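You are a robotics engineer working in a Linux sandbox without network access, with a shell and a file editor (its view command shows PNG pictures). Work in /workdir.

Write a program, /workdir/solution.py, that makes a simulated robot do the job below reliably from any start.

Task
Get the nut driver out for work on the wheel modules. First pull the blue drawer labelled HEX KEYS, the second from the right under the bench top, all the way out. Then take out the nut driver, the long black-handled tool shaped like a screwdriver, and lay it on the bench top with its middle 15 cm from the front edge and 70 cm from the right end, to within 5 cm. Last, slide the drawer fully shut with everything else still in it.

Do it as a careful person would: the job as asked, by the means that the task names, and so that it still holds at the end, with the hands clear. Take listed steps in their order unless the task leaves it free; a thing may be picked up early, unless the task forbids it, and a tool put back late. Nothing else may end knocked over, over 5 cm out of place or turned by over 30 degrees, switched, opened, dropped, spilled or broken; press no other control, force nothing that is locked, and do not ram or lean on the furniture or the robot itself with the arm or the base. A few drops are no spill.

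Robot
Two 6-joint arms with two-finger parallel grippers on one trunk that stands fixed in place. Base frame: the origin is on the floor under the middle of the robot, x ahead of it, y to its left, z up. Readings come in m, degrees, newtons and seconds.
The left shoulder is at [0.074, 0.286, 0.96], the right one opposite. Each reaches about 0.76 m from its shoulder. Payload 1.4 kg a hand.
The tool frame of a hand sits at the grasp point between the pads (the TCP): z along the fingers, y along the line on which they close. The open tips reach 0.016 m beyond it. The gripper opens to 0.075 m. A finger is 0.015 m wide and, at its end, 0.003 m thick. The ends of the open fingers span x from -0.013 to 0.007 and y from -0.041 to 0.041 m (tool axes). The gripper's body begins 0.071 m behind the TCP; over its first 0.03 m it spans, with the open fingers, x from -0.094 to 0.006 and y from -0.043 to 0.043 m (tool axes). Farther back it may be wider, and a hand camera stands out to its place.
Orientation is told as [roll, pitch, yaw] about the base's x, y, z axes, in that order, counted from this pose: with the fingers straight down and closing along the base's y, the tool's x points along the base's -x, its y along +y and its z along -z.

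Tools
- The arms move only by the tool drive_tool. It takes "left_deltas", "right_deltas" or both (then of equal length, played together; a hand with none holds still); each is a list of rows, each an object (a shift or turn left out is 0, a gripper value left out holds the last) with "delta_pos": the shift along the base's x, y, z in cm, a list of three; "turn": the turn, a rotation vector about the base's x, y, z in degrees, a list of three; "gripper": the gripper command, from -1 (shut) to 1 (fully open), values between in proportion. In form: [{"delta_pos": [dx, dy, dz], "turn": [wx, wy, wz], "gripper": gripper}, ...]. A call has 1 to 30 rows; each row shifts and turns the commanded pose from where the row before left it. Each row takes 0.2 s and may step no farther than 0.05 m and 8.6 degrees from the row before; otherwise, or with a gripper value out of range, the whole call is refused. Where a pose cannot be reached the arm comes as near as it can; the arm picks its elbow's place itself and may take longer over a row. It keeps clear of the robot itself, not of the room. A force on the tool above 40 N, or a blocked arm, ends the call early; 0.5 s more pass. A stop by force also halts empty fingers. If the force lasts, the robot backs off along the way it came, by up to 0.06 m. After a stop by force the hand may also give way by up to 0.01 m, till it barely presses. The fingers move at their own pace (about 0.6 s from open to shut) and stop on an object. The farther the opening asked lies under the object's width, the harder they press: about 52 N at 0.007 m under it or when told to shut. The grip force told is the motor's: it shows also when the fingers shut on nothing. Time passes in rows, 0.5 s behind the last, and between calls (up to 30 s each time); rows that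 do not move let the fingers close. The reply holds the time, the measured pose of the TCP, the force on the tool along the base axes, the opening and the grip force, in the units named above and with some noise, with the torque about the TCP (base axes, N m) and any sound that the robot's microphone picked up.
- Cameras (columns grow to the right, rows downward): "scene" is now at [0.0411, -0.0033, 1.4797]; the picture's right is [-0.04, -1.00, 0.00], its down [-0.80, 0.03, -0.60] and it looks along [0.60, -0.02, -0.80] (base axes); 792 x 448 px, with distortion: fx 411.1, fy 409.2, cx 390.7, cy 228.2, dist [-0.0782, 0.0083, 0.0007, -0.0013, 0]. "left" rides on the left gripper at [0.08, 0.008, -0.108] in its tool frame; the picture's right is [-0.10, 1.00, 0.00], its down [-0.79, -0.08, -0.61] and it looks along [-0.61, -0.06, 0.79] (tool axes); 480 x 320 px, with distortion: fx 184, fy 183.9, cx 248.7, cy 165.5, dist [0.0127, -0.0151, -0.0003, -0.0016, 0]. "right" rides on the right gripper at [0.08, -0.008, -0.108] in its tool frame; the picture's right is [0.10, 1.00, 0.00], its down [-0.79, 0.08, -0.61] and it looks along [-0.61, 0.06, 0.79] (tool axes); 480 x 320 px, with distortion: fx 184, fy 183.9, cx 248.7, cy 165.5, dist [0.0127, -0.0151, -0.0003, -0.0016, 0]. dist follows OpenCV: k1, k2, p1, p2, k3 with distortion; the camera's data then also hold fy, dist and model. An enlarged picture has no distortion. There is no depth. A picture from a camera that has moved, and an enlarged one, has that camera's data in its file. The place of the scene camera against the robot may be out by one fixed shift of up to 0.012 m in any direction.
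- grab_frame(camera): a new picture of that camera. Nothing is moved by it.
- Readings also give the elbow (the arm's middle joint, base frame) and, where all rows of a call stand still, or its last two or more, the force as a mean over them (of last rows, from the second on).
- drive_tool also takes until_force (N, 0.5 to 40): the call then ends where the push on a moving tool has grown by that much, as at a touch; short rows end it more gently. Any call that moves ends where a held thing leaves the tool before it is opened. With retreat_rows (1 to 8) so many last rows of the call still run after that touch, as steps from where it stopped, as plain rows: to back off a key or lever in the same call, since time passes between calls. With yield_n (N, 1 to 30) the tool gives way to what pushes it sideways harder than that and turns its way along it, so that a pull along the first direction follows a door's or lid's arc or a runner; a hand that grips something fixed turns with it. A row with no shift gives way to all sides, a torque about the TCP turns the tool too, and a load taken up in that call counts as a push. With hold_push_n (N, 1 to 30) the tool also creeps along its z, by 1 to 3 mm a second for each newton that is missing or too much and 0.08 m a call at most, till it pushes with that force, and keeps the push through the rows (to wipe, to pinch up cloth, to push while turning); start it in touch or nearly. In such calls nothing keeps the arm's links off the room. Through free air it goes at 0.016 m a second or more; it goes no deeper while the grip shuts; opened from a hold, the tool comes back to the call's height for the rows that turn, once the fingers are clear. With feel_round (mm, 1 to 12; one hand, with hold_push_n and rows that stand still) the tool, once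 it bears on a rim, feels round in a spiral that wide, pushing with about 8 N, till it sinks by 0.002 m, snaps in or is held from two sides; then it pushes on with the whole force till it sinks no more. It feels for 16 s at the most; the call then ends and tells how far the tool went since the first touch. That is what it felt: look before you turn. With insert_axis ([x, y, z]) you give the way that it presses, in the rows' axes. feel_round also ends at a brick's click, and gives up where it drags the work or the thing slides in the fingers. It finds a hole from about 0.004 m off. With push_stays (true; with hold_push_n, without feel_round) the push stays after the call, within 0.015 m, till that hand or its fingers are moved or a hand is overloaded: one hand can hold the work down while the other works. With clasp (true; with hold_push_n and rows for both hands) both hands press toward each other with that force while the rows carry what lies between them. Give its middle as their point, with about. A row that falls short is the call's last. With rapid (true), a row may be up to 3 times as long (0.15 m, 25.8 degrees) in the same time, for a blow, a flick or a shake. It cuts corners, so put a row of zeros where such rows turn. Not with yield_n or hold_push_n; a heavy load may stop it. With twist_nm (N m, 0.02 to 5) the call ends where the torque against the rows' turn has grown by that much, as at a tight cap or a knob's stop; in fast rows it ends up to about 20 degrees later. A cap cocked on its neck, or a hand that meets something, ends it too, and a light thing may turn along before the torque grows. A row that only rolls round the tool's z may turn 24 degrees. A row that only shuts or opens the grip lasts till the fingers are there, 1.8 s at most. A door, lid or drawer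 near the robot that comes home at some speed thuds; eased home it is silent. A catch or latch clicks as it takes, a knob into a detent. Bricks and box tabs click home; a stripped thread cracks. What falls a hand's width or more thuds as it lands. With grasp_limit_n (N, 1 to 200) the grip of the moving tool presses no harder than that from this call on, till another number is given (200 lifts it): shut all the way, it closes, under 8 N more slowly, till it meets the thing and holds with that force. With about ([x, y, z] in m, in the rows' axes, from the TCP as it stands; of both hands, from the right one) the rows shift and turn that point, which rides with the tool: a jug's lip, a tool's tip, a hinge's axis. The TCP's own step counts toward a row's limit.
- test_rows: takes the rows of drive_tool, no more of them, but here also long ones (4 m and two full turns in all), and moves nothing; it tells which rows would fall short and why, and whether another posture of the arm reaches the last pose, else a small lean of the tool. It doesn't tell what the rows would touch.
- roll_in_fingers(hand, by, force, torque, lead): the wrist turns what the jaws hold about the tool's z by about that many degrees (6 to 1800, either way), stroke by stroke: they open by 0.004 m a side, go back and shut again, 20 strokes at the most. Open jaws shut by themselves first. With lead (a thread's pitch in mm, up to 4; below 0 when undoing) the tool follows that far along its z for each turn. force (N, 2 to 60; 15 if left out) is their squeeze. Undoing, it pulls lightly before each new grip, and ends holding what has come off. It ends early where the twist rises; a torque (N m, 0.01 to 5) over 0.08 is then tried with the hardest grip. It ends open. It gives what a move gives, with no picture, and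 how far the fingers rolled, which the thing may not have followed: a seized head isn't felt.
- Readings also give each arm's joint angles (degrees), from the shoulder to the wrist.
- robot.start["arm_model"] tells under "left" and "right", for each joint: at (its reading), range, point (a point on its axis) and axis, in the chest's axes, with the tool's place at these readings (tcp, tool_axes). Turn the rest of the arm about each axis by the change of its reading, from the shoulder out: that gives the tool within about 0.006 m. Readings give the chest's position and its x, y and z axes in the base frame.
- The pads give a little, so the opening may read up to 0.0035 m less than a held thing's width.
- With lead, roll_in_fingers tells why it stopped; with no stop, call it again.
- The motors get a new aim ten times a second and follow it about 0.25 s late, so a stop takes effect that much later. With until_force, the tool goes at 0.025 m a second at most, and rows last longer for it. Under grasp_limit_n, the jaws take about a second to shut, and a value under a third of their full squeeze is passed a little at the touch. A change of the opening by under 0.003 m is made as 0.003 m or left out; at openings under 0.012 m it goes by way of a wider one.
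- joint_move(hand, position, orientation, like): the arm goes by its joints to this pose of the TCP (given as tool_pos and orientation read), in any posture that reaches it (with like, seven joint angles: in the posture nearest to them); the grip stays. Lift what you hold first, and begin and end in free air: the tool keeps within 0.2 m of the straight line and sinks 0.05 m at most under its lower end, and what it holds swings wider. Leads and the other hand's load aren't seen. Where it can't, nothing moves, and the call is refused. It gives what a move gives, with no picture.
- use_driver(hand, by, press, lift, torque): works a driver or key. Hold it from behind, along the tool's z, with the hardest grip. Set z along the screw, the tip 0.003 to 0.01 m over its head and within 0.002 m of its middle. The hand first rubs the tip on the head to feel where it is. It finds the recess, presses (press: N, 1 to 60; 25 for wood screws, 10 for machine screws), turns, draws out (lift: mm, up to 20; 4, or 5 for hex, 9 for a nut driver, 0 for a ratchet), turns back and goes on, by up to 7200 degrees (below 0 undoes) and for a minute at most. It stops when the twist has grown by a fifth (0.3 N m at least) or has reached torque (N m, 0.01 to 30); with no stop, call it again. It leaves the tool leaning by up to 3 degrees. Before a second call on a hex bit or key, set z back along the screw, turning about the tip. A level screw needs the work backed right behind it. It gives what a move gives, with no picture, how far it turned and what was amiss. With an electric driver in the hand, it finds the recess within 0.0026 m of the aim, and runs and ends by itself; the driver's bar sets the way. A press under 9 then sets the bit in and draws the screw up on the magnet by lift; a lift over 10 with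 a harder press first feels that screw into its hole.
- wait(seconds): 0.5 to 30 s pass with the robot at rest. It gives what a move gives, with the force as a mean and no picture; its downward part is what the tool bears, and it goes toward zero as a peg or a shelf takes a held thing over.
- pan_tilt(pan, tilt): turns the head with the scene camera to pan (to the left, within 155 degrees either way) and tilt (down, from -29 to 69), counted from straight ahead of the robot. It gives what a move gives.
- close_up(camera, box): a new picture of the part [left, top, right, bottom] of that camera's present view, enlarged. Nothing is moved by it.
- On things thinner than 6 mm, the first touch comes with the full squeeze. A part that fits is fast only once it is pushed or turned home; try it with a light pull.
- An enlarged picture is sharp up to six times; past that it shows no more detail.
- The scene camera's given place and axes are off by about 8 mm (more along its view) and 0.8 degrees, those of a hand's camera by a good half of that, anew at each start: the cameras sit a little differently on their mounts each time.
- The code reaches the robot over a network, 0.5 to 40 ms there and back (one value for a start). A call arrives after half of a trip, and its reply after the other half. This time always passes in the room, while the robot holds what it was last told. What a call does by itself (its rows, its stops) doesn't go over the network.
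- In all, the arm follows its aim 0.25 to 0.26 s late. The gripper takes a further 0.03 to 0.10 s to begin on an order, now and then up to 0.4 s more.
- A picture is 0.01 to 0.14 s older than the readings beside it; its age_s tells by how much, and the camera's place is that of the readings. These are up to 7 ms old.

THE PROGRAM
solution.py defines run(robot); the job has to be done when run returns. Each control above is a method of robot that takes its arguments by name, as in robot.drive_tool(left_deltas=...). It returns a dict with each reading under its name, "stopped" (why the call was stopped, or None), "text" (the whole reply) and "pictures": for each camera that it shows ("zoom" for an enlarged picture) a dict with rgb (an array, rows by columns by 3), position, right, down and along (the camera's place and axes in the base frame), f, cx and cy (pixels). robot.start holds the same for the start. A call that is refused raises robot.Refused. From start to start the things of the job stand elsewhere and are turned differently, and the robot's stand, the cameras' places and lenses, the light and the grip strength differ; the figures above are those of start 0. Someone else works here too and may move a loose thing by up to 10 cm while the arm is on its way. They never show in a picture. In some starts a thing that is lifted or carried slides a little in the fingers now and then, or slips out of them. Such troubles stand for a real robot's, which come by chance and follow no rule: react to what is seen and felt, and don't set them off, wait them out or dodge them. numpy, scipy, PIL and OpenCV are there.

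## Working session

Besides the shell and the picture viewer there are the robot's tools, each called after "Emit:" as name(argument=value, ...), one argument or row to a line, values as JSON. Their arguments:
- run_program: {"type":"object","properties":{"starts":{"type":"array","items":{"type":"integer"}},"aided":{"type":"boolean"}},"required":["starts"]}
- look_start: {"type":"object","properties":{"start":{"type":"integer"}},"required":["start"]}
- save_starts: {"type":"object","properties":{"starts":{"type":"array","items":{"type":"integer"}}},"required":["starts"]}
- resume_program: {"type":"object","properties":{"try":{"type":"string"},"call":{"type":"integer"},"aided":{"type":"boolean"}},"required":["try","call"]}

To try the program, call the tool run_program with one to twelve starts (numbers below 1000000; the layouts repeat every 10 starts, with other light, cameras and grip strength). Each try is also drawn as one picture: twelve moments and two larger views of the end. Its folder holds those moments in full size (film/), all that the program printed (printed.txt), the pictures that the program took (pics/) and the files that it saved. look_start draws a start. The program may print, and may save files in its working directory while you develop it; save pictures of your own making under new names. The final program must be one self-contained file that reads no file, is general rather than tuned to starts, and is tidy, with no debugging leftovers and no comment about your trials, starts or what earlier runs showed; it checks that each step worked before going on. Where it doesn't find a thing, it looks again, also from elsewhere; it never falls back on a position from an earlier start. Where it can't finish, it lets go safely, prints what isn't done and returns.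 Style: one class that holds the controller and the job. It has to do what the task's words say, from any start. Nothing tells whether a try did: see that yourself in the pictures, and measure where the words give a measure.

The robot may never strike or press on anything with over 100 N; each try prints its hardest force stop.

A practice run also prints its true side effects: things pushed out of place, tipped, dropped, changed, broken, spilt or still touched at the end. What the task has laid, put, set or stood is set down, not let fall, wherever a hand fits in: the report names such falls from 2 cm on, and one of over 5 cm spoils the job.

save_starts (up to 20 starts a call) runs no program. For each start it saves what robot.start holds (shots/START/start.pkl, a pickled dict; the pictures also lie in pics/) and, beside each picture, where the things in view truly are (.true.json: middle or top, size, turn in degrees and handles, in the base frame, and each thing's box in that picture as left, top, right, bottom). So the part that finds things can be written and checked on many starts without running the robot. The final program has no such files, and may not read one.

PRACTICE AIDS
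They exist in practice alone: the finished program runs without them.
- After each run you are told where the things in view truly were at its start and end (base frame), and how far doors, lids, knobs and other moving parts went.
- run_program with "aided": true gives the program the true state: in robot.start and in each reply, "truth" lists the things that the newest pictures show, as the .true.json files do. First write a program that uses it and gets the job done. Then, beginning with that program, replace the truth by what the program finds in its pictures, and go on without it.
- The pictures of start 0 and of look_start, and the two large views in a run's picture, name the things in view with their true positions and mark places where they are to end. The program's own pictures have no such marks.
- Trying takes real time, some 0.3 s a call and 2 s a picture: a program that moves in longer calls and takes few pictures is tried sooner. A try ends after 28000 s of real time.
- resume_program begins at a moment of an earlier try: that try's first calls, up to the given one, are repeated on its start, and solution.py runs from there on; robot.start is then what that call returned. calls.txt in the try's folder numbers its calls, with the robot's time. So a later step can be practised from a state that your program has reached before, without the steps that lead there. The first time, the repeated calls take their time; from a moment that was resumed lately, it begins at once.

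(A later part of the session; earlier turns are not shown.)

```bash
cd /workdir; p(){ awk "/#$2 t/,/#$3 t/" runs/017_start$1/log.txt | grep -E '^      #|!!|find_bar|see_dr|^out' | cut -c1-190; echo; }; p 30 83 88; p 30 115 119; p 37 95 99; p 39 18 41; echo 47; p 47 50 57; p 47 111 121
```

```text
      #83 t112.3 r n2 [0.5089, 0.0413, 0.7165] [15.3, -0.1, -43.3] F [-6.9, -5.3, 3.6] g 0.054 q [32 74  0 50 42 86 76]
      #84 t113.2 r n2 [0.5092, 0.042, 0.7162] [15.1, -0.1, -43.2] F [-9.4, -7.1, 5.2] g 0.054 q [32 74  0 49 42 86 76]
      #85 t114.7 r n1 [0.5105, 0.0429, 0.7169] [15.3, 0.0, -43.2] F [4.0, 2.0, 3.2] g 0.0318 q [32 75  0 48 43 86 76]
      #86 t116.6 r n7 [0.5025, 0.0386, 0.7375] [13.4, 0.5, -43.2] F [0.0, -1.0, -2.7] g 0.0318 q [32 72  0 48 47 86 76]
      #87 t118.7 r n11 [0.5062, 0.0405, 0.8111] [19.2, -0.8, -43.3] F [0.9, -1.8, -1.2] g 0.0 q [32 59  0 57 45 86 76]
  !! #87 stopped in row 5 (right hand): the held thing left the tool; the commanded pose is now the measured one | stopped
      #88 t119.8 r n1 [0.5062, 0.0403, 0.8119] [19.1, -0.8, -43.3] F [-4.7, -2.0, -1.3] g 0.0537 q [32 59  0 57 45 86 76]

      #115 t157.4 r n2 [0.5172, 0.0636, 0.7205] [20.6, -0.2, -49.4] F [-8.4, -5.4, 4.6] g 0.0537 q [34 72  0 55 33 88 83]
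      #116 t158.8 r n1 [0.5172, 0.0644, 0.7169] [20.5, -0.1, -49.1] F [-1.7, -1.2, 3.2] g 0.0282 q [34 72  0 54 33 88 83]
      #117 t160.7 r n7 [0.5067, 0.057, 0.7384] [17.7, 0.2, -49.1] F [-1.5, -1.3, -4.4] g 0.0282 q [34 69  0 55 38 88 83]
      #118 t163.2 r n11 [0.5164, 0.0631, 0.8917] [28.3, -0.7, -49.4] F [-1.1, -0.1, 0.6] g 0.0 q [34 50  0 60 42 87 83]
  !! #118 stopped in row 8 (right hand): the held thing left the tool; the commanded pose is now the measured one | stopped
      #119 t164.3 r n1 [0.5163, 0.0632, 0.8918] [28.3, -0.7, -49.4] F [-1.2, -1.7, -0.6] g 0.0699 q [34 50  0 60 42 87 83]

      #95 t117.8 r n2 [0.4383, 0.0172, 0.7086] [5.2, 0.0, -45.2] F [-4.6, -4.0, 3.0] g 0.054 q [35 65  0 69 42 89 80]
      #96 t118.7 r n2 [0.4383, 0.0172, 0.7083] [5.0, 0.1, -45.2] F [-5.8, -4.2, 4.4] g 0.0541 q [35 65  0 68 42 89 80]
      #97 t120.2 r n1 [0.4413, 0.0194, 0.7084] [5.8, -0.1, -45.2] F [-5.5, -2.7, 4.3] g 0.0302 q [35 65  0 68 41 89 80]
      #98 t122.3 r n7 [0.4345, 0.0144, 0.7394] [4.2, 0.2, -45.3] F [4.5, 3.7, -1.0] g 0.0 q [35 61  0 69 46 89 80]
  !! #98 stopped in row 7 (right hand): the held thing left the tool; the commanded pose is now the measured one | stopped
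      #99 t123.4 r n1 [0.4342, 0.0146, 0.7392] [4.2, 0.2, -45.3] F [1.8, 0.7, 0.3] g 0.0538 q [35 61  0 69 46 89 80]

      #18 t25.8 l n2 [0.6218, -0.0707, 0.7448] [-71.1, -3.9, 55.1] F [-2.9, 1.6, 2.1] g 0.0559 q [ 28  79   0  73 -42  85  84]
      #19 t26.7 l n2 [0.6233, -0.0722, 0.7439] [-71.1, -3.9, 55.1] F [-4.6, 2.8, 3.9] g 0.0559 q [ 29  79   0  72 -42  85  84]
      #20 t27.6 l n2 [0.6246, -0.0737, 0.743] [-71.1, -3.9, 55.0] F [-6.3, 3.8, 3.6] g 0.0559 q [ 29  80   0  71 -42  85  84]
      #21 t28.5 l n2 [0.6272, -0.0748, 0.7419] [-71.1, -3.9, 55.0] F [-4.4, 2.4, 4.1] g 0.0559 q [ 29  80   0  69 -41  85  84]
      #22 t29.4 l n2 [0.6303, -0.0767, 0.7412] [-71.1, -3.9, 55.0] F [-8.0, 3.3, 4.5] g 0.0559 q [ 29  81   0  68 -40  85  84]
      #23 t30.3 l n2 [0.6329, -0.0779, 0.7397] [-71.1, -3.9, 55.0] F [-5.3, 3.1, 3.1] g 0.0559 q [ 29  82   0  66 -39  85  84]
      #24 t31.2 l n2 [0.6368, -0.0801, 0.7389] [-71.1, -3.9, 55.0] F [-6.9, 4.3, 5.0] g 0.0559 q [ 29  83   0  64 -38  85  84]
      #25 t32.1 l n2 [0.6387, -0.081, 0.7382] [-71.0, -3.9, 55.0] F [-6.1, 3.5, 4.1] g 0.0559 q [ 29  84   0  62 -37  85  84]
      #26 t33.1 l n2 [0.6412, -0.083, 0.737] [-71.1, -3.9, 55.0] F [-7.6, 4.2, 4.7] g 0.0559 q [ 29  85   0  61 -36  85  84]
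      #27 t34.0 l n2 [0.6436, -0.0836, 0.735] [-71.1, -3.9, 55.0] F [-10.0, 5.6, 7.4] g 0.0559 q [ 29  86   0  59 -36  85  84]
      #28 t34.9 l n2 [0.6458, -0.0856, 0.7346] [-71.1, -3.9, 55.0] F [-5.8, 4.1, 4.0] g 0.0559 q [ 29  86   0  57 -35  85  84]
      #29 t35.8 l n2 [0.6465, -0.0861, 0.7341] [-71.3, -3.6, 54.5] F [-12.8, 8.4, 5.8] g 0.0559 q [ 28  87   0  56 -35  85  84]
      #30 t36.7 l n1 [0.646, -0.0853, 0.7299] [-71.6, -4.7, 54.4] F [-11.7, 8.5, 4.3] g 0.0189 q [ 28  88   0  56 -35  85  83]
      #31 t37.4 l n1 [0.646, -0.0848, 0.73] [-72.3, -6.1, 53.6] F [-1.2, 1.7, -0.1] g 0.0181 q [ 28  88   0  56 -36  84  82]
      #32 t38.3 l n1 [0.646, -0.0844, 0.7293] [-71.9, -5.4, 54.1] F [0.4, 0.3, 0.3] g 0.04 q [ 28  88   0  56 -36  84  83]
      #33 t39.9 l n5 [0.5978, -0.0539, 0.7436] [-70.3, -5.1, 54.1] F [7.4, -3.1, -7.6] g 0.04 q [ 28  74   0  84 -48  84  83]
      #34 t42.7 l n11 [0.6001, -0.0547, 0.9432] [-70.4, -5.1, 54.0] F [-3.2, 2.5, -2.1] g 0.04 q [ 28  44   0  89 -23  84  82]
      #35 t48.7 l n27 [0.2238, 0.4502, 1.0195] [11.0, -12.0, -1.1] F [2.9, 1.7, 2.2] g 0.04 q [-34 -17   0 110  71  92 -35]
      #37 close_up {'camera': 'scene', 'box': [304, 141, 476, 314]}
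...find_bar({pic},[0.321 0.173 0.724],0.040,0.050) -> None  [#37 0.1s]
      #39 close_up {'camera': 'scene', 'box': [231, 69, 549, 387]}
...find_bar({pic},[0.321 0.173 0.724],0.040,0.050) -> None  [#39 0.2s]
      #41 close_up {'camera': 'scene', 'box': [234, 71, 547, 384]}
...find_bar({pic},[0.464 0.033 0.724],0.040,0.220) -> [ 0.554 -0.1    0.787]  [#41 0.3s]
.see_drawer(0.400) -> [ 0.603 -0.11   0.724]  [#41 0.7s]
out 0.001100590802331946
      #42 t54.0 l n1 [0.2228, 0.4494, 1.0193] [10.8, -11.8, -1.0] F [0.0, -0.1, 0.1] g 0.0559 q [-34 -18   0 110  71  92 -35]
      #43 t59.7 l n25 [0.5422, -0.0295, 0.9129] [-69.8, -4.0, 55.2] F [-2.4, 1.9, 2.7] g 0.0559 q [ 29  37   0 110 -37  86  84]
      #44 t61.8 l n8 [0.5671, -0.0482, 0.7668] [-69.8, -4.0, 54.9] F [-3.8, 2.3, 3.9] g 0.0559 q [ 29  66   0  97 -52  86  84]
      #45 grab_frame {'camera': 'left'}
..find_bar({pic},[ 0.603 -0.11   0.736],0.040,0.040) -> [ 0.604 -0.108  0.734]  [#45 0.1s]
      #46 t63.5 l n5 [0.6037, -0.0716, 0.7476] [-70.8, -4.0, 54.8] F [-5.1, 3.6, 3.2] g 0.0559 q [ 30  76   0  79 -46  86  84]
      #47 t64.4 l n2 [0.6067, -0.0736, 0.7464] [-70.8, -4.0, 54.9] F [-4.7, 2.6, 2.4] g 0.0559 q [ 30  76   0  78 -45  86  84]
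      #48 t65.3 l n2 [0.6086, -0.0749, 0.7444] [-70.8, -4.0, 54.8] F [-5.7, 3.3, 3.6] g 0.0559 q [ 30  77   0  76 -44  86  84]
      #49 t66.2 l n2 [0.6107, -0.0761, 0.7432] [-70.8, -4.0, 54.8] F [-6.7, 5.3, 6.1] g 0.0559 q [ 30  78   0  75 -44  86  84]
      #50 t67.1 l n2 [0.6128, -0.0781, 0.7429] [-70.8, -4.0, 54.8] F [-3.3, 3.6, 2.9] g 0.0559 q [ 30  78   0  74 -43  86  84]
      #51 t68.0 l n2 [0.6148, -0.0791, 0.7411] [-70.8, -4.0, 54.8] F [-4.5, 3.2, 3.2] g 0.0559 q [ 30  79   0  73 -43  86  84]
      #52 t69.0 l n2 [0.6181, -0.0816, 0.7404] [-70.8, -4.0, 54.8] F [-4.4, 2.8, 2.9] g 0.0559 q [ 30  80   0  71 -42  86  84]
      #53 t69.9 l n2 [0.6201, -0.0829, 0.7405] [-70.8, -4.0, 54.8] F [-3.6, 3.8, 3.2] g 0.0559 q [ 30  80   0  70 -41  86  84]
      #54 t70.8 l n2 [0.6226, -0.0851, 0.7398] [-70.8, -4.0, 54.8] F [-5.1, 3.2, 4.1] g 0.0559 q [ 30  81   0  68 -40  86  84]
      #55 t71.7 l n2 [0.6251, -0.0867, 0.7391] [-70.8, -4.0, 54.8] F [-4.3, 3.8, 2.6] g 0.0559 q [ 30  82   0  67 -39  86  84]
      #56 t72.6 l n2 [0.6276, -0.0886, 0.7371] [-70.8, -4.0, 54.8] F [-4.8, 3.1, 4.2] g 0.0559 q [ 30  83   0  65 -39  86  84]
      #57 t73.5 l n2 [0.6306, -0.0901, 0.736] [-70.8, -4.0, 54.8] F [-6.9, 4.2, 3.6] g 0.0559 q [ 30  84   0  63 -38  86  84]
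      #58 t74.4 l n2 [0.632, -0.0912, 0.7348] [-70.8, -4.0, 54.8] F [-5.7, 2.8, 3.5] g 0.0559 q [ 30  84   0  62 -37  86  84]
      #59 t75.3 l n2 [0.6348, -0.093, 0.7328] [-70.8, -4.0, 54.7] F [-5.8, 4.3, 3.8] g 0.0559 q [ 30  85   0  60 -36  86  84]
      #60 t76.2 l n2 [0.6371, -0.0942, 0.7322] [-70.8, -4.0, 54.7] F [-6.8, 4.3, 5.8] g 0.0559 q [ 30  86   0  59 -35  86  84]
      #61 t77.1 l n2 [0.6379, -0.0946, 0.7317] [-71.1, -3.6, 54.2] F [-12.6, 9.4, 6.7] g 0.0559 q [ 30  86   0  58 -35  85  85]
      #62 t78.3 l n1 [0.6372, -0.0944, 0.7266] [-70.3, -4.8, 54.1] F [-9.4, 5.3, 5.5] g 0.0126 q [ 30  87   0  57 -34  86  83]
      #63 t80.8 l n10 [0.5649, -0.0174, 0.725] [-59.4, -7.6, 54.9] F [9.5, -6.4, -3.6] g 0.0129 q [ 27  66   0  96 -42  87  79]
      #64 t83.3 l n10 [0.4854, 0.0622, 0.7232] [-46.0, -9.2, 52.0] F [9.0, -7.4, -6.5] g 0.0129 q [ 23  51   0 120 -38  85  73]
      #65 t85.9 l n10 [0.4066, 0.1406, 0.7223] [-32.8, -10.0, 48.9] F [10.8, -8.6, -11.3] g 0.0129 q [ 16  38   0 137 -29  85  64]
      #66 t87.2 l n4 [0.3802, 0.1662, 0.7226] [-28.5, -9.9, 47.7] F [9.0, -9.0, -8.8] g 0.0126 q [ 14  34   0 142 -26  84  60]
      #67 t88.1 l n2 [0.3788, 0.1666, 0.7228] [-28.4, -9.9, 47.6] F [8.4, -8.2, -9.9] g 0.0118 q [ 14  34   0 142 -26  84  60]
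      #68 t89.0 l n2 [0.3771, 0.1684, 0.723] [-28.4, -9.9, 47.6] F [9.0, -9.8, -10.8] g 0.0118 q [ 13  34   0 143 -26  84  60]
      #69 t89.9 l n2 [0.3766, 0.1694, 0.7229] [-28.6, -9.9, 47.7] F [9.4, -9.8, -9.9] g 0.0118 q [ 13  34   0 143 -26  84  60]
      #70 t90.8 l n2 [0.3738, 0.1721, 0.7225] [-28.4, -9.9, 47.7] F [9.3, -8.6, -10.9] g 0.0118 q [ 13  33   0 144 -26  84  60]
      #71 t91.8 l n2 [0.3722, 0.1737, 0.7229] [-28.4, -9.9, 47.7] F [9.8, -9.3, -11.0] g 0.0118 q [ 13  33   0 144 -27  84  59]
      #72 t92.7 l n2 [0.3711, 0.1745, 0.7229] [-28.4, -9.8, 47.7] F [8.2, -9.1, -9.9] g 0.0118 q [ 12  33   0 144 -27  84  59]
      #73 t93.6 l n2 [0.3701, 0.1758, 0.7229] [-28.4, -9.7, 47.6] F [8.5, -10.6, -10.1] g 0.0118 q [ 12  33   0 145 -27  84  59]
      #74 t94.5 l n2 [0.3689, 0.1769, 0.7229] [-28.6, -9.8, 47.6] F [8.6, -10.0, -9.6] g 0.0118 q [ 12  33   0 145 -27  84  59]
      #75 t95.4 l n2 [0.3671, 0.1786, 0.7229] [-28.5, -9.8, 47.7] F [8.8, -10.0, -10.0] g 0.0118 q [ 12  33   0 146 -28  83  59]
      #76 t96.3 l n2 [0.3656, 0.1802, 0.723] [-28.4, -9.8, 47.7] F [9.1, -9.9, -11.2] g 0.0118 q [ 12  33   0 146 -28  83  58]
      #77 t97.2 l n2 [0.364, 0.1815, 0.7227] [-28.3, -9.8, 47.7] F [8.6, -9.8, -9.5] g 0.0118 q [ 11  32   0 146 -28  83  58]
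      #78 t98.1 l n2 [0.3621, 0.1839, 0.7229] [-28.3, -9.6, 47.6] F [7.6, -10.5, -10.7] g 0.0118 q [ 11  32   0 147 -28  83  58]
      #79 t99.0 l n2 [0.3609, 0.185, 0.7232] [-28.3, -9.5, 47.5] F [8.8, -11.0, -11.4] g 0.0118 q [ 10  32   0 147 -28  83  58]
      #80 t99.9 l n2 [0.36, 0.1862, 0.723] [-28.3, -9.5, 47.5] F [9.6, -9.3, -11.2] g 0.0118 q [ 10  32   0 147 -28  83  57]
      #81 t100.8 l n2 [0.3574, 0.1882, 0.7228] [-28.2, -9.5, 47.6] F [10.2, -9.7, -11.4] g 0.0118 q [ 10  32   0 148 -28  82  57]
      #82 t101.8 l n2 [0.3568, 0.1891, 0.7229] [-28.3, -9.5, 47.5] F [8.6, -9.5, -11.0] g 0.0118 q [ 10  32   0 148 -29  82  57]
      #83 t102.7 l n2 [0.3545, 0.1913, 0.7229] [-28.2, -9.4, 47.5] F [7.6, -11.1, -10.9] g 0.0118 q [  9  32   0 148 -29  82  56]
      #84 t103.6 l n2 [0.3529, 0.1932, 0.723] [-28.1, -9.4, 47.5] F [8.0, -10.2, -9.7] g 0.0118 q [  9  31   0 149 -29  82  56]
      #85 t104.5 l n2 [0.3512, 0.1944, 0.7228] [-28.1, -9.5, 47.5] F [8.8, -10.5, -11.3] g 0.0118 q [  9  31   0 149 -29  82  56]
      #86 t105.4 l n2 [0.35, 0.1955, 0.7229] [-28.1, -9.5, 47.5] F [9.3, -9.6, -10.9] g 0.0118 q [  9  31   0 150 -29  82  56]
      #87 t106.3 l n2 [0.3493, 0.1964, 0.723] [-28.1, -9.5, 47.5] F [8.2, -10.0, -11.3] g 0.0118 q [  8  31   0 150 -30  82  56]
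      #88 t107.2 l n2 [0.3475, 0.1983, 0.7231] [-28.0, -9.5, 47.5] F [8.7, -8.9, -11.9] g 0.0118 q [  8  31   0 150 -30  82  55]
      #89 t108.1 l n2 [0.3461, 0.1987, 0.7224] [-28.0, -9.4, 47.5] F [10.4, -12.0, -13.5] g 0.0118 q [  8  31   0 151 -30  82  55]
      #90 t109.0 l n2 [0.3451, 0.1989, 0.7224] [-27.9, -9.3, 47.4] F [11.5, -12.2, -14.1] g 0.0118 q [  8  31   0 151 -30  82  55]
      #91 t110.0 l n2 [0.3446, 0.1992, 0.7223] [-28.0, -9.3, 47.4] F [12.0, -15.4, -15.3] g 0.0118 q [  8  31   0 151 -30  81  55]
      #92 t111.5 l n5 [0.3474, 0.1967, 0.7231] [-28.4, -9.3, 47.1] F [-1.3, -1.1, 0.0] g 0.0118 q [  8  31   0 150 -30  81  55]
      #93 t112.4 l n1 [0.3455, 0.1971, 0.722] [-27.8, -9.1, 47.2] F [0.2, -0.7, -3.9] g 0.04 q [  8  31   0 150 -30  81  55]
      #94 t114.1 l n6 [0.3236, 0.2119, 0.7789] [-27.7, -9.5, 47.4] F [2.7, -1.8, -2.7] g 0.04 q [  6  10   0 155 -14  81  53]
      #95 t116.8 l n10 [0.3196, 0.2107, 0.9506] [-27.2, -9.1, 47.1] F [0.0, -0.1, -3.7] g 0.04 q [  6 -18   0 132  40  81  53]
      #96 t120.0 l n13 [0.2236, 0.448, 1.0187] [10.9, -11.8, -1.1] F [0.4, -1.4, -2.8] g 0.04 q [-34 -18   0 111  71  92 -34]
      #98 close_up {'camera': 'scene', 'box': [304, 141, 476, 314]}
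...find_bar({pic},[0.321 0.173 0.724],0.040,0.050) -> [0.317 0.174 0.723]  [#98 0.2s]
.see_drawer(0.400) -> [0.317 0.174 0.724]  [#98 0.3s]
out 0.40405241245586576
      #100 close_up {'camera': 'scene', 'box': [238, 75, 543, 380]}
      #102 close_up {'camera': 'scene', 'box': [283, 120, 498, 335]}
      #103 t128.4 r n1 [0.2495, -0.4787, 1.0187] [-10.9, -11.3, 1.0] F [0.5, 0.4, 0.3] g 0.0751 q [-36  -9   0 104  69  92 -36]
      #104 t133.5 r n22 [0.4303, 0.0236, 0.9578] [13.0, -1.2, -42.0] F [-5.4, -4.0, -1.5] g 0.0751 q [36 42  0 54 71 88 78]
      #105 t135.4 r n7 [0.4299, 0.0264, 0.8265] [5.3, 0.1, -41.9] F [-3.0, -2.6, 1.8] g 0.0751 q [36 53  0 62 59 89 78]
      #106 grab_frame {'camera': 'right'}
      #107 t136.7 r n3 [0.4287, 0.0227, 0.7737] [5.9, 0.0, -42.9] F [-1.7, -1.1, 2.7] g 0.0751 q [36 56  0 70 48 89 79]
      #108 grab_frame {'camera': 'right'}
      #109 t137.8 r n1 [0.428, 0.0218, 0.7714] [5.6, 0.1, -43.1] F [-0.3, -1.0, 0.7] g 0.054 q [36 56  0 70 48 89 79]
      #110 t139.4 r n5 [0.4366, 0.0145, 0.7445] [5.0, 0.3, -46.1] F [-3.5, -1.5, 2.2] g 0.054 q [34 60  0 70 46 89 81]
      #111 t140.3 r n2 [0.437, 0.0145, 0.7421] [5.1, 0.3, -46.1] F [-4.1, -1.1, 1.5] g 0.054 q [34 60  0 70 45 89 81]
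      #112 t141.2 r n2 [0.4371, 0.0146, 0.7391] [5.1, 0.3, -46.1] F [-2.4, -1.1, 1.7] g 0.054 q [34 60  0 70 45 89 81]
      #113 t142.1 r n2 [0.4369, 0.0145, 0.7358] [5.0, 0.3, -46.2] F [-2.3, -1.9, 1.4] g 0.054 q [34 61  0 70 44 89 81]
      #114 t143.0 r n2 [0.4365, 0.0144, 0.7316] [4.8, 0.3, -46.2] F [-3.8, -2.5, 1.2] g 0.054 q [34 61  0 70 44 89 81]
      #115 t143.9 r n2 [0.4369, 0.0155, 0.7295] [5.1, 0.3, -46.1] F [2.2, 0.4, 0.4] g 0.054 q [34 62  0 70 44 89 81]
      #116 t144.9 r n2 [0.438, 0.0152, 0.7277] [5.2, 0.3, -46.2] F [-1.9, -0.6, 0.9] g 0.054 q [34 62  0 70 43 89 81]
      #117 t145.8 r n2 [0.4369, 0.0146, 0.7233] [4.9, 0.3, -46.2] F [-2.5, -1.9, 2.6] g 0.054 q [34 62  0 70 43 89 81]
      #118 t146.7 r n2 [0.4367, 0.0144, 0.7194] [4.7, 0.4, -46.2] F [-5.0, -3.7, 2.0] g 0.054 q [34 63  0 69 43 89 81]
      #119 t147.6 r n2 [0.4379, 0.015, 0.7165] [4.9, 0.3, -46.2] F [-6.9, -5.2, 2.9] g 0.054 q [34 64  0 69 43 89 81]
      #120 t148.5 r n2 [0.4381, 0.0155, 0.7137] [4.8, 0.3, -46.2] F [-3.7, -2.8, 2.2] g 0.054 q [34 64  0 69 42 89 81]
      #121 t149.4 r n2 [0.4382, 0.016, 0.7106] [4.8, 0.3, -46.3] F [-4.0, -3.5, 2.1] g 0.054 q [34 64  0 69 42 89 81]
      #122 t150.3 r n2 [0.4393, 0.0166, 0.7096] [5.1, 0.3, -46.3] F [-2.9, -0.7, 1.3] g 0.054 q [34 65  0 68 42 89 81]
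      #123 t151.2 r n2 [0.4395, 0.0162, 0.7082] [5.0, 0.3, -46.3] F [-4.9, -2.1, 2.9] g 0.054 q [34 65  0 68 42 89 81]
      #124 t152.2 r n2 [0.4393, 0.0163, 0.7079] [5.0, 0.3, -46.3] F [-4.3, -3.5, 6.2] g 0.054 q [34 65  0 68 42 89 81]
      #125 t153.6 r n1 [0.4416, 0.0179, 0.7079] [5.6, 0.2, -46.4] F [-4.5, -2.9, 3.5] g 0.03 q [34 65  0 68 41 89 81]
< truncated lines 134-275 >
...#88 t118.3 r n17 [0.5563, -0.3249, 0.9481] [18.1, 0.2, -89.7] F [8.1, -0.9, 0.5] g 0.0319 q [-9 36  0 67 59 87 81]
      #89 t120.2 r n7 [0.5729, -0.3262, 0.9155] [19.6, -0.1, -89.7] F [-0.4, 0.1, 1.0] g 0.0319 q [-9 39  0 70 52 87 82]
      #90 t121.2 r n2 [0.5722, -0.3259, 0.9103] [19.4, 0.0, -89.7] F [-5.7, 0.9, -1.0] g 0.0319 q [-9 39  0 70 51 87 82]
      #91 t122.1 r n2 [0.5729, -0.3263, 0.9068] [19.4, 0.0, -89.7] F [1.2, 0.1, 1.1] g 0.0319 q [-9 40  0 71 50 87 82]
      #92 t123.2 r n2 [0.5719, -0.3255, 0.9032] [19.3, 0.0, -89.6] F [-6.3, 1.1, -0.3] g 0.0319 q [-9 40  0 72 50 87 82]
      #93 t124.1 r n2 [0.5727, -0.3262, 0.9016] [19.5, 0.0, -89.7] F [1.0, 0.6, 0.4] g 0.0319 q [-9 40  0 72 49 87 82]
      #94 t125.1 r n2 [0.5728, -0.3258, 0.8993] [19.6, -0.1, -89.7] F [-1.8, 0.7, 1.8] g 0.0319 q [-9 40  0 72 48 87 82]
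      #95 t126.0 r n2 [0.5728, -0.3262, 0.8969] [19.6, 0.0, -89.7] F [-0.7, -0.3, 0.8] g 0.0319 q [-9 40  0 73 48 87 82]
      #96 t127.0 r n2 [0.5729, -0.3262, 0.8943] [19.6, 0.0, -89.7] F [-0.6, 0.2, 2.0] g 0.0319 q [-9 40  0 74 47 87 82]
      #97 t127.9 r n2 [0.5728, -0.3261, 0.891] [19.6, 0.0, -89.7] F [-0.4, -0.6, 0.6] g 0.0319 q [-9 40  0 74 47 87 82]
      #98 t128.9 r n2 [0.5722, -0.3263, 0.8875] [19.5, 0.0, -89.8] F [0.4, -0.6, 0.5] g 0.0319 q [-9 40  0 75 46 87 82]
      #99 t129.8 r n2 [0.5729, -0.3265, 0.8849] [19.6, 0.0, -89.8] F [0.2, 0.1, 0.7] g 0.0319 q [-9 40  0 75 46 87 82]
      #100 t130.8 r n2 [0.5726, -0.3266, 0.8824] [19.7, -0.1, -89.8] F [-1.5, 0.1, 0.8] g 0.0319 q [-9 40  0 75 45 87 82]
      #101 t131.7 r n2 [0.5743, -0.3268, 0.8817] [20.1, -0.2, -89.8] F [-1.0, -0.2, 1.4] g 0.0319 q [-9 40  0 76 44 87 82]
      #102 t132.7 r n2 [0.5756, -0.3272, 0.8807] [20.4, -0.3, -89.8] F [-0.2, 0.3, 1.9] g 0.0319 q [-9 40  0 76 44 87 82]
      #103 t133.7 r n2 [0.5756, -0.3274, 0.881] [20.4, -0.4, -89.8] F [3.8, -0.8, 1.2] g 0.0319 q [-9 40  0 76 44 87 82]
      #104 t134.6 r n1 [0.5901, -0.3275, 0.8892] [24.0, -0.1, -90.1] F [3.6, -1.8, 0.6] g 0.0695 q [-9 40  0 75 40 87 82]
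      #105 t136.2 r n5 [0.5576, -0.3241, 0.9242] [19.4, 0.4, -89.8] F [-0.7, 1.8, -2.7] g 0.0697 q [-9 35  0 74 52 87 82]
      #106 t137.5 r n2 [0.5589, -0.3245, 0.9452] [19.5, 0.3, -89.8] F [-5.8, 1.8, -2.6] g 0.0697 q [-9 35  0 69 56 87 82]
      #107 t142.2 r n20 [0.2537, -0.4811, 1.0197] [-11.1, -11.8, 1.0] F [2.9, -0.5, 1.3] g 0.0697 q [-36  -8   0 103  69  92 -36]
      #109 close_up {'camera': 'scene', 'box': [230, 68, 550, 388]}
      #111 close_up {'camera': 'scene', 'box': [307, 145, 473, 311]}
...find_bar({pic},[0.328 0.169 0.724],0.040,0.050) -> [0.328 0.172 0.724]  [#111 0.2s]
.see_drawer(0.400) -> [0.328 0.172 0.724]  [#111 0.2s]
out 0.40206762975853416
      #112 t146.8 l n1 [0.2211, 0.4488, 1.0219] [11.4, -11.5, -1.6] F [1.4, -0.1, -0.4] g 0.04 q [-34 -18   0 110  72  93 -35]
      #113 t153.0 l n28 [0.2645, 0.1744, 0.9133] [26.8, -0.2, -134.3] F [-1.7, 0.7, 0.1] g 0.04 q [ 41 -32   0 148  37  88 -93]
      #114 t154.4 l n6 [0.2725, 0.1662, 0.8363] [27.2, 0.0, -134.4] F [-1.0, 1.3, 2.6] g 0.04 q [ 41 -17   0 161   9  88 -93]
  !! #114 left hand out of reach, approached as far as the arm can: row 4 (row 4: the arm would meet the robot's body; short by 0.005 m and 0.0 degrees) 
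      #115 t155.4 l n9 [0.2726, 0.1665, 0.8362] [27.1, 0.0, -134.4] F [-0.5, 0.2, 2.2] g 0.04 q [ 41 -17   0 161   9  88 -93]
  !! #115 left hand out of reach, approached as far as the arm can: row 2 (row 2: the arm would meet the robot's body; short by 0.008 m and 0.0 degrees) 
      #116 t156.7 l n24 [0.272, 0.1674, 0.8344] [26.9, 0.0, -134.4] F [-0.3, 0.2, 1.7] g 0.04 q [ 41 -17   0 161   9  88 -93]
  !! #116 left hand out of reach, approached as far as the arm can: row 4 (row 4: the arm would meet the robot's body; short by 0.004 m and 0.0 degrees) 
      #117 t157.7 l n1 [0.2717, 0.1678, 0.8335] [26.9, 0.0, -134.5] F [0.4, -1.7, 0.9] g 0.0 q [ 41 -17   0 161   8  88 -93]
      #118 t158.4 l n1 [0.2708, 0.1685, 0.8325] [26.8, 0.0, -134.5] F [0.5, -1.7, 1.9] g 0.0 q [ 41 -17   0 162   8  88 -93]
      #119 t159.4 l n1 [0.2709, 0.1684, 0.8325] [26.8, 0.1, -134.6] F [-0.8, 0.0, 1.9] g 0.04 q [ 41 -17   0 162   8  88 -93]
      #120 t161.2 l n6 [0.2503, 0.1885, 0.8868] [26.4, 0.1, -134.8] F [-1.0, -2.2, -1.6] g 0.04 q [ 40 -36   0 156  33  88 -94]
      #121 t162.6 l n4 [0.251, 0.1883, 0.9492] [26.4, 0.1, -134.9] F [0.7, -0.6, -2.3] g 0.04 q [ 40 -38   0 143  49  88 -94]
      #122 t168.9 l n28 [0.2189, 0.4485, 1.0164] [11.2, -11.8, -2.4] F [-1.2, -2.5, -1.3] g 0.04 q [-35 -19   0 112  71  92 -36]
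      #124 close_up {'camera': 'scene', 'box': [317, 155, 463, 300]}
...find_bar({pic},[ 0.604 -0.106  0.724],0.040,0.050) -> None  [#124 0.2s]
      #126 close_up {'camera': 'scene', 'box': [256, 94, 524, 362]}
...find_bar({pic},[ 0.604 -0.106  0.724],0.040,0.050) -> None  [#126 0.2s]
      #128 close_up {'camera': 'scene', 'box': [240, 78, 540, 378]}
...find_bar({pic},[0.47  0.028 0.724],0.040,0.220) -> [0.359 0.191 0.648]  [#128 0.3s]
.see_drawer(0.010) -> [0.329 0.174 0.724]  [#128 0.8s]
out 0.4027926933678279
      #129 t174.3 l n1 [0.219, 0.4487, 1.0167] [11.2, -11.9, -2.3] F [0.2, -2.0, -2.2] g 0.04 q [-35 -19   0 112  71  92 -36]
      #130 t180.6 l n28 [0.2797, 0.1822, 0.9094] [21.7, -0.2, -134.8] F [1.9, -0.5, 0.9] g 0.04 q [ 36 -25   0 144  39  87 -98]
      #131 t182.3 l n6 [0.2886, 0.1727, 0.8063] [22.0, -0.1, -135.1] F [-0.5, 1.2, 3.2] g 0.04 q [ 37  -4   0 158   4  87 -98]
      #132 grab_frame {'camera': 'left'}
..find_bar({pic},[0.329 0.174 0.736],0.040,0.040) -> [0.326 0.171 0.736]  [#132 0.1s]
      #133 t184.1 l n5 [0.2937, 0.1594, 0.7598] [21.5, -0.5, -135.5] F [-1.5, 3.5, 3.4] g 0.04 q [ 38  13   0 158 -12  87 -96]
      #134 t185.0 l n2 [0.2949, 0.158, 0.7572] [21.5, -0.5, -135.5] F [-0.9, 1.6, 1.9] g 0.04 q [ 38  14   0 158 -13  87 -96]
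      #135 t186.0 l n2 [0.2959, 0.1572, 0.7537] [21.5, -0.5, -135.5] F [1.7, 0.9, -1.3] g 0.04 q [ 38  16   0 157 -14  87 -96]
      #136 t186.9 l n2 [0.2962, 0.1567, 0.7514] [21.5, -0.5, -135.5] F [-0.8, 2.7, 2.2] g 0.04 q [ 38  17   0 157 -15  87 -96]
      #137 t187.8 l n2 [0.2964, 0.1564, 0.7487] [21.4, -0.5, -135.5] F [-0.2, 2.9, 3.6] g 0.04 q [ 39  18   0 157 -16  87 -96]
      #138 t188.8 l n2 [0.2978, 0.1548, 0.7456] [21.5, -0.5, -135.5] F [-1.2, 1.5, 2.2] g 0.04 q [ 39  19   0 157 -17  87 -96]
      #139 t189.8 l n2 [0.298, 0.1548, 0.743] [21.4, -0.5, -135.5] F [-0.1, 2.6, 2.4] g 0.04 q [ 39  20   0 157 -18  87 -96]
      #140 t190.7 l n2 [0.2994, 0.1532, 0.7402] [21.5, -0.5, -135.5] F [-1.7, 2.0, 1.9] g 0.04 q [ 39  21   0 156 -19  87 -96]
      #141 t191.7 l n2 [0.2998, 0.1527, 0.7378] [21.4, -0.5, -135.5] F [-0.6, 1.8, 2.8] g 0.04 q [ 39  22   0 156 -19  87 -96]
      #142 t192.6 l n2 [0.3016, 0.1511, 0.7349] [21.6, -0.5, -135.5] F [-1.2, 1.7, 2.4] g 0.04 q [ 39  23   0 156 -20  87 -96]
      #143 t193.6 l n2 [0.3024, 0.1501, 0.7321] [21.6, -0.5, -135.5] F [-0.6, 1.8, 2.9] g 0.04 q [ 39  24   0 155 -21  87 -96]
      #144 t194.5 l n2 [0.3031, 0.1497, 0.7292] [21.5, -0.5, -135.5] F [-0.7, 1.5, 2.1] g 0.04 q [ 39  25   0 155 -22  87 -96]
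      #145 t195.5 l n2 [0.3045, 0.1482, 0.7268] [21.6, -0.5, -135.5] F [-0.8, 1.8, 2.1] g 0.04 q [ 39  26   0 155 -22  87 -96]
      #146 t196.4 l n1 [0.3046, 0.1487, 0.7261] [21.7, -0.5, -135.2] F [0.4, 0.8, 1.8] g 0.0119 q [ 39  26   0 155 -23  87 -96]
      #147 t199.0 l n10 [0.3779, 0.0759, 0.726] [32.8, 0.1, -134.5] F [-8.6, 5.7, 14.4] g 0.0119 q [ 41  38   0 139 -30  88 -93]
      #148 t201.6 l n10 [0.4649, -0.0104, 0.7269] [47.4, -0.1, -134.4] F [-9.3, 6.6, 9.6] g 0.0114 q [ 42  52   0 118 -38  88 -92]
      #149 t204.1 l n10 [0.5504, -0.0954, 0.7289] [62.0, -0.2, -134.4] F [-8.9, 8.0, 9.4] g 0.0114 q [ 42  71   0  88 -40  88 -91]
      #150 t205.5 l n4 [0.5793, -0.1244, 0.7298] [67.0, -0.2, -134.4] F [-12.0, 9.4, 9.2] g 0.0112 q [ 43  79   0  73 -39  88 -91]
      #151 t206.2 l n1 [0.5793, -0.1246, 0.7303] [67.0, -0.2, -134.4] F [-2.3, 1.5, 2.0] g 0.0112 q [ 43  79   0  73 -39  88 -90]
      #152 t207.2 l n1 [0.5792, -0.1247, 0.7303] [67.0, -0.2, -134.4] F [-1.4, -0.8, 1.0] g 0.0403 q [ 43  79   0  73 -39  88 -90]
      #153 t208.8 l n5 [0.5361, -0.085, 0.745] [65.7, -0.2, -134.7] F [2.6, -3.8, -4.3] g 0.0403 q [ 42  67   0  96 -49  88 -91]
      #154 t211.7 l n11 [0.5377, -0.0852, 0.9411] [65.9, -0.2, -134.8] F [1.2, -1.6, -3.5] g 0.0403 q [ 42  36   0  99 -21  88 -91]
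      #155 t218.3 l n30 [0.2223, 0.4511, 1.0173] [11.1, -12.0, -2.2] F [2.1, -0.6, 1.4] g 0.0403 q [-35 -18   0 111  70  92 -36]
      #157 close_up {'camera': 'scene', 'box': [317, 155, 463, 300]}
...find_bar({pic},[ 0.604 -0.106  0.724],0.040,0.050) -> [ 0.602 -0.104  0.722]  [#157 0.2s]
.see_drawer(0.010) -> [ 0.6   -0.104  0.724]  [#157 0.2s]
out 0.014681365192968096
      #158 t221.0 r n1 [0.2517, -0.4805, 1.0194] [-11.2, -11.6, 1.2] F [3.7, -3.1, 2.9] g 0.0 q [-36  -9   0 104  69  92 -37]
      #159 t225.2 r n18 [0.4251, -0.1673, 0.9123] [-70.9, -7.3, 64.0] F [-0.3, 0.0, 1.3] g 0.0 q [ 44  20   0 131 -19 151 -44]
      #160 t227.4 r n8 [0.4468, -0.1777, 0.7702] [-71.3, -6.7, 63.8] F [-2.1, 0.6, 3.1] g 0.0 q [ 41  53   0 128 -53 149 -49]
      #161 t229.4 r n7 [0.5056, -0.1914, 0.742] [-71.2, -6.8, 63.8] F [-2.0, -0.1, 2.9] g 0.0 q [ 33  62   0 116 -56 143 -56]
      #162 t230.3 r n2 [0.507, -0.1924, 0.7424] [-71.3, -6.9, 63.8] F [-1.7, 0.2, 1.6] g 0.0 q [ 33  62   0 116 -56 143 -57]
      #163 t231.3 r n2 [0.5082, -0.1941, 0.7424] [-71.2, -6.8, 63.8] F [-2.7, -0.1, 3.4] g 0.0 q [ 33  62   0 116 -57 142 -57]
      #164 t232.2 r n2 [0.5094, -0.1955, 0.7427] [-71.3, -6.9, 63.8] F [-1.5, -0.4, 2.7] g 0.0 q [ 33  62   0 116 -57 142 -57]
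      #165 t233.2 r n2 [0.511, -0.1972, 0.7419] [-71.2, -6.8, 63.8] F [-0.5, 1.8, 1.2] g 0.0 q [ 32  63   0 116 -57 142 -57]
      #166 t234.1 r n2 [0.5124, -0.1982, 0.7424] [-71.3, -6.9, 63.8] F [-2.8, -0.4, 4.0] g 0.0 q [ 32  63   0 115 -57 142 -58]
      #167 t235.1 r n2 [0.5136, -0.1996, 0.7424] [-71.3, -6.8, 63.8] F [-3.4, -1.1, 4.9] g 0.0 q [ 32  63   0 115 -57 141 -58]
      #168 t236.0 r n2 [0.515, -0.201, 0.7423] [-71.2, -6.8, 63.8] F [-1.1, 0.1, 1.9] g 0.0 q [ 32  63   0 115 -57 141 -58]
      #169 t236.9 r n2 [0.5164, -0.2028, 0.7427] [-71.2, -6.8, 63.8] F [-2.3, -0.5, 3.2] g 0.0 q [ 31  63   0 115 -57 141 -58]
      #170 t237.9 r n2 [0.5187, -0.2036, 0.7421] [-71.3, -6.9, 63.8] F [-1.0, 0.7, 2.1] g 0.0 q [ 31  63   0 115 -58 141 -58]
      #171 t238.8 r n2 [0.5193, -0.2051, 0.7422] [-71.2, -6.8, 63.8] F [-2.1, 0.1, 3.5] g 0.0 q [ 31  63   0 115 -58 140 -59]
      #172 t239.8 r n2 [0.5204, -0.206, 0.7425] [-71.3, -6.9, 63.8] F [-1.5, -0.3, 3.8] g 0.0 q [ 30  63   0 115 -58 140 -59]
      #173 t240.8 r n2 [0.5205, -0.2063, 0.7423] [-71.2, -6.7, 63.9] F [-2.2, 2.7, 3.6] g 0.0 q [ 30  63   0 115 -58 140 -59]
      #174 t241.7 r n2 [0.5207, -0.2063, 0.7422] [-71.2, -6.5, 64.0] F [-5.6, 1.2, 4.3] g 0.0 q [ 30  63   0 115 -58 140 -59]
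      #175 t242.7 r n2 [0.5208, -0.2064, 0.7421] [-71.2, -6.4, 64.0] F [-5.9, 1.6, 5.8] g 0.0 q [ 30  63   0 115 -58 140 -59]
      #176 t243.6 r n2 [0.5209, -0.2068, 0.7421] [-71.2, -6.1, 64.1] F [-7.7, 2.6, 5.0] g 0.0 q [ 30  63   0 115 -58 140 -60]
      #177 t244.6 r n2 [0.521, -0.2069, 0.742] [-71.2, -5.9, 64.2] F [-8.8, 2.3, 5.8] g 0.0 q [ 30  63   0 115 -58 140 -60]
      #178 t245.5 r n2 [0.5212, -0.207, 0.7419] [-71.2, -5.8, 64.2] F [-11.1, 2.7, 5.0] g 0.0 q [ 30  63   0 115 -58 140 -60]
      #179 t246.4 r n2 [0.5213, -0.2071, 0.7418] [-71.2, -5.7, 64.3] F [-11.3, 3.5, 6.5] g 0.0 q [ 30  63   0 115 -58 140 -60]
      #180 t247.4 r n2 [0.5214, -0.207, 0.7416] [-71.2, -5.6, 64.3] F [-10.5, 4.7, 5.5] g 0.0 q [ 30  63   0 114 -58 140 -60]
      #181 t248.3 r n2 [0.5228, -0.2078, 0.7413] [-71.2, -5.3, 64.5] F [-11.1, 6.0, 5.3] g 0.0 q [ 30  63   0 114 -58 140 -61]
      #182 t249.3 r n2 [0.5235, -0.2086, 0.7414] [-71.2, -5.2, 64.4] F [-11.9, 4.3, 7.1] g 0.0 q [ 30  63   0 114 -58 140 -61]
      #183 t250.3 r n2 [0.5249, -0.2102, 0.7415] [-71.1, -5.2, 64.5] F [-11.3, 5.2, 6.1] g 0.0 q [ 30  64   0 114 -58 139 -61]
      #184 t251.3 r n2 [0.5266, -0.2116, 0.7413] [-71.2, -5.2, 64.4] F [-10.4, 5.2, 5.6] g 0.0 q [ 29  64   0 114 -58 139 -61]
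      #185 t252.2 r n2 [0.5276, -0.2127, 0.7413] [-71.1, -5.2, 64.4] F [-12.2, 4.8, 5.9] g 0.0 q [ 29  64   0 114 -58 139 -62]
      #186 t253.2 r n2 [0.5294, -0.2146, 0.7413] [-71.1, -5.2, 64.4] F [-11.1, 4.6, 6.1] g 0.0 q [ 29  64   0 114 -58 139 -62]
      #187 t254.1 r n2 [0.531, -0.2161, 0.7409] [-71.1, -5.2, 64.3] F [-10.7, 4.4, 6.1] g 0.0 q [ 28  64   0 113 -58 138 -62]
      #188 t255.1 r n2 [0.532, -0.2171, 0.7408] [-71.1, -5.2, 64.3] F [-12.3, 4.8, 5.6] g 0.0 q [ 28  64   0 113 -58 138 -62]
      #189 t256.0 r n2 [0.5335, -0.2183, 0.7407] [-71.1, -5.2, 64.3] F [-11.1, 5.6, 5.7] g 0.0 q [ 28  64   0 113 -58 138 -62]
      #190 t257.0 r n2 [0.5336, -0.2184, 0.7407] [-71.1, -5.1, 64.4] F [-12.4, 5.3, 6.6] g 0.0 q [ 28  64   0 113 -58 138 -62]
      #191 t257.9 r n2 [0.5337, -0.2185, 0.7406] [-71.1, -5.0, 64.4] F [-13.4, 6.9, 6.8] g 0.0 q [ 28  64   0 113 -58 138 -62]
      #192 t258.9 r n2 [0.5339, -0.2187, 0.7404] [-71.1, -4.7, 64.5] F [-16.3, 6.0, 8.2] g 0.0 q [ 28  64   0 113 -58 138 -63]
      #193 t259.8 r n2 [0.5339, -0.2188, 0.7404] [-71.1, -4.6, 64.5] F [-17.4, 7.6, 8.5] g 0.0 q [ 28  64   0 113 -58 138 -63]
      #194 t260.8 r n2 [0.5342, -0.2189, 0.7405] [-71.1, -4.3, 64.6] F [-19.2, 8.3, 9.2] g 0.0 q [ 28  64   0 113 -58 138 -63]
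      #195 t261.7 r n2 [0.5343, -0.219, 0.7406] [-71.1, -4.3, 64.6] F [-19.0, 8.0, 8.7] g 0.0 q [ 28  64   0 113 -58 138 -63]
      #196 t262.7 r n2 [0.5344, -0.2192, 0.7405] [-71.1, -4.1, 64.6] F [-21.3, 9.0, 9.5] g 0.0 q [ 28  64   0 113 -58 138 -63]
      #197 t263.6 r n2 [0.5345, -0.2193, 0.7405] [-71.1, -4.1, 64.6] F [-21.8, 9.2, 10.3] g 0.0 q [ 28  64   0 113 -58 138 -63]
      #198 t264.6 r n2 [0.5346, -0.2197, 0.7404] [-71.1, -3.9, 64.6] F [-21.7, 9.3, 8.9] g 0.0 q [ 28  64   0 113 -58 138 -64]
      #199 t265.5 r n2 [0.5347, -0.2199, 0.7402] [-71.1, -3.7, 64.7] F [-23.8, 9.7, 11.2] g 0.0 q [ 28  64   0 113 -58 138 -64]
      #200 t267.5 r n7 [0.5029, -0.1909, 0.7338] [-70.8, -6.4, 64.1] F [1.3, -0.7, -3.2] g 0.0 q [ 34  64   0 116 -57 143 -56]
      #201 t270.6 r n12 [0.5031, -0.1904, 0.9473] [-70.5, -6.0, 64.2] F [0.3, -2.4, -2.6] g 0.0 q [ 34  23   0 119 -19 143 -56]
      #202 t275.1 r n19 [0.2492, -0.4795, 1.0171] [-11.3, -10.8, 1.6] F [2.6, -1.3, 0.7] g 0.0 q [-36  -9   0 104  69  92 -37]
      #203 t276.4 r n1 [0.2488, -0.4793, 1.0178] [-11.0, -11.0, 1.2] F [-0.4, 1.2, -1.0] g 0.075 q [-36  -9   0 104  69  92 -37]
      #205 close_up {'camera': 'scene', 'box': [317, 155, 463, 300]}
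...find_bar({pic},[ 0.604 -0.106  0.724],0.040,0.050) -> [ 0.602 -0.121  0.729]  [#205 0.2s]
.see_drawer(0.010) -> [ 0.606 -0.122  0.724]  [#205 0.2s]
out -0.0023893243540351336
      #207 close_up {'camera': 'scene', 'box': [230, 68, 550, 388]}
```

```bash
cd /workdir; grep -vE '^      ' runs/017_start34/log.txt | grep -vE 'park' | sed -n 6,26p | cut -c1-170; grep -c . runs/017_start34/log.txt; grep -E '^out' runs/01[67]_start*/log.txt | awk -F'[/:]' '{split($4,a," "); printf "%s %.3f; ", $2, a[2]} END{print ""}' | sed 's/01[67]_start//g'
```

```text
eye [0. 0. 0.] corner [ 0.029 -0.732  0.   ] yaw -44.41575797782435 goal [ 0.626 -0.337  0.875]
..find_bar({pic},[ 0.646 -0.083  0.724],0.150,0.030) -> [ 0.654 -0.071  0.723]  [#14 0.2s]
.bar_from_above([ 0.646 -0.083  0.724],0.150,0.030) -> [ 0.654 -0.071  0.724]  [#14 0.2s]
..find_bar({pic},[ 0.654 -0.071  0.724],0.050,0.050) -> [ 0.647 -0.071  0.721]  [#16 0.1s]
.bar_from_above([ 0.654 -0.071  0.724],0.050,0.050) -> [ 0.645 -0.07   0.724]  [#16 0.2s]
find_drawer() -> None  [#16 0.4s]
eye [ 0.    0.   -0.01] corner [ 0.029 -0.721  0.   ] yaw -44.41575797782435 goal [ 0.626 -0.326  0.875]
choose_bar_grip() -> None  [#16 0.1s]
grip (-1, 0)
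..find_bar({pic},[ 0.645 -0.07   0.736],0.040,0.040) -> [ 0.631 -0.065  0.705]  [#20 0.1s]
..feel(left,[ 0.671 -0.658 -0.342],0.070) -> True  [#45 0.1s]
.grab_bar() -> True  [#46 0.4s]
.slide_drawer([-0.714  0.7   -0.   ],0.388) -> True  [#50 0.1s]
.feel(left,[-0.714  0.7   -0.   ],0.060,0.002) -> True  [#80 0.2s]
...find_bar({pic},[0.359 0.21  0.724],0.040,0.050) -> [0.357 0.214 0.723]  [#87 0.2s]
..bar_from_above([0.359 0.21  0.724],0.040,0.050) -> [0.357 0.214 0.724]  [#87 0.2s]
.see_drawer(0.400) -> [0.357 0.214 0.724]  [#87 0.2s]
out 0.40409293157374704
open_drawer() -> None  [#87 1.2s]
..drivers_in(([0.558 0.016 0.704],0.238,0.240),False) -> ((1.969,[ 0.556 -0.022  0.704],[-0.787  0.617  0.   ]))  [#89 1.2s]
.find_driver(([0.558 0.016 0.704],0.238,0.240)) -> ([ 0.556 -0.022  0.704],[-0.787  0.617  0.   ],True)  [#89 1.2s]
276
21 0.410; 21 0.410; 21 0.017; 21 0.001; 22 0.400; 22 0.400; 22 0.031; 22 0.001; 23 0.398; 23 0.398; 23 0.017; 23 0.000; 23 0.000; 23 0.000; 23 -0.004; 23 0.000; 23 0.000; 25 0.402; 25 0.402; 25 0.026; 25 0.001; 26 0.398; 26 0.398; 26 0.022; 26 0.001; 28 0.404; 28 0.404; 28 0.012; 28 0.001; 30 0.400; 30 0.400; 30 0.019; 30 -0.001; 31 0.398; 31 0.398; 31 0.026; 31 -0.002; 33 0.402; 33 0.402; 33 0.020; 33 0.000; 34 0.404; 34 0.404; 34 0.031; 34 0.001; 37 0.404; 37 0.404; 37 0.017; 37 0.001; 39 0.001; 39 0.404; 39 0.404; 39 0.017; 39 -0.000; 40 0.402; 40 0.402; 40 0.015; 40 0.000; 47 0.402; 47 0.402; 47 0.403; 47 0.015; 47 -0.002; 
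```

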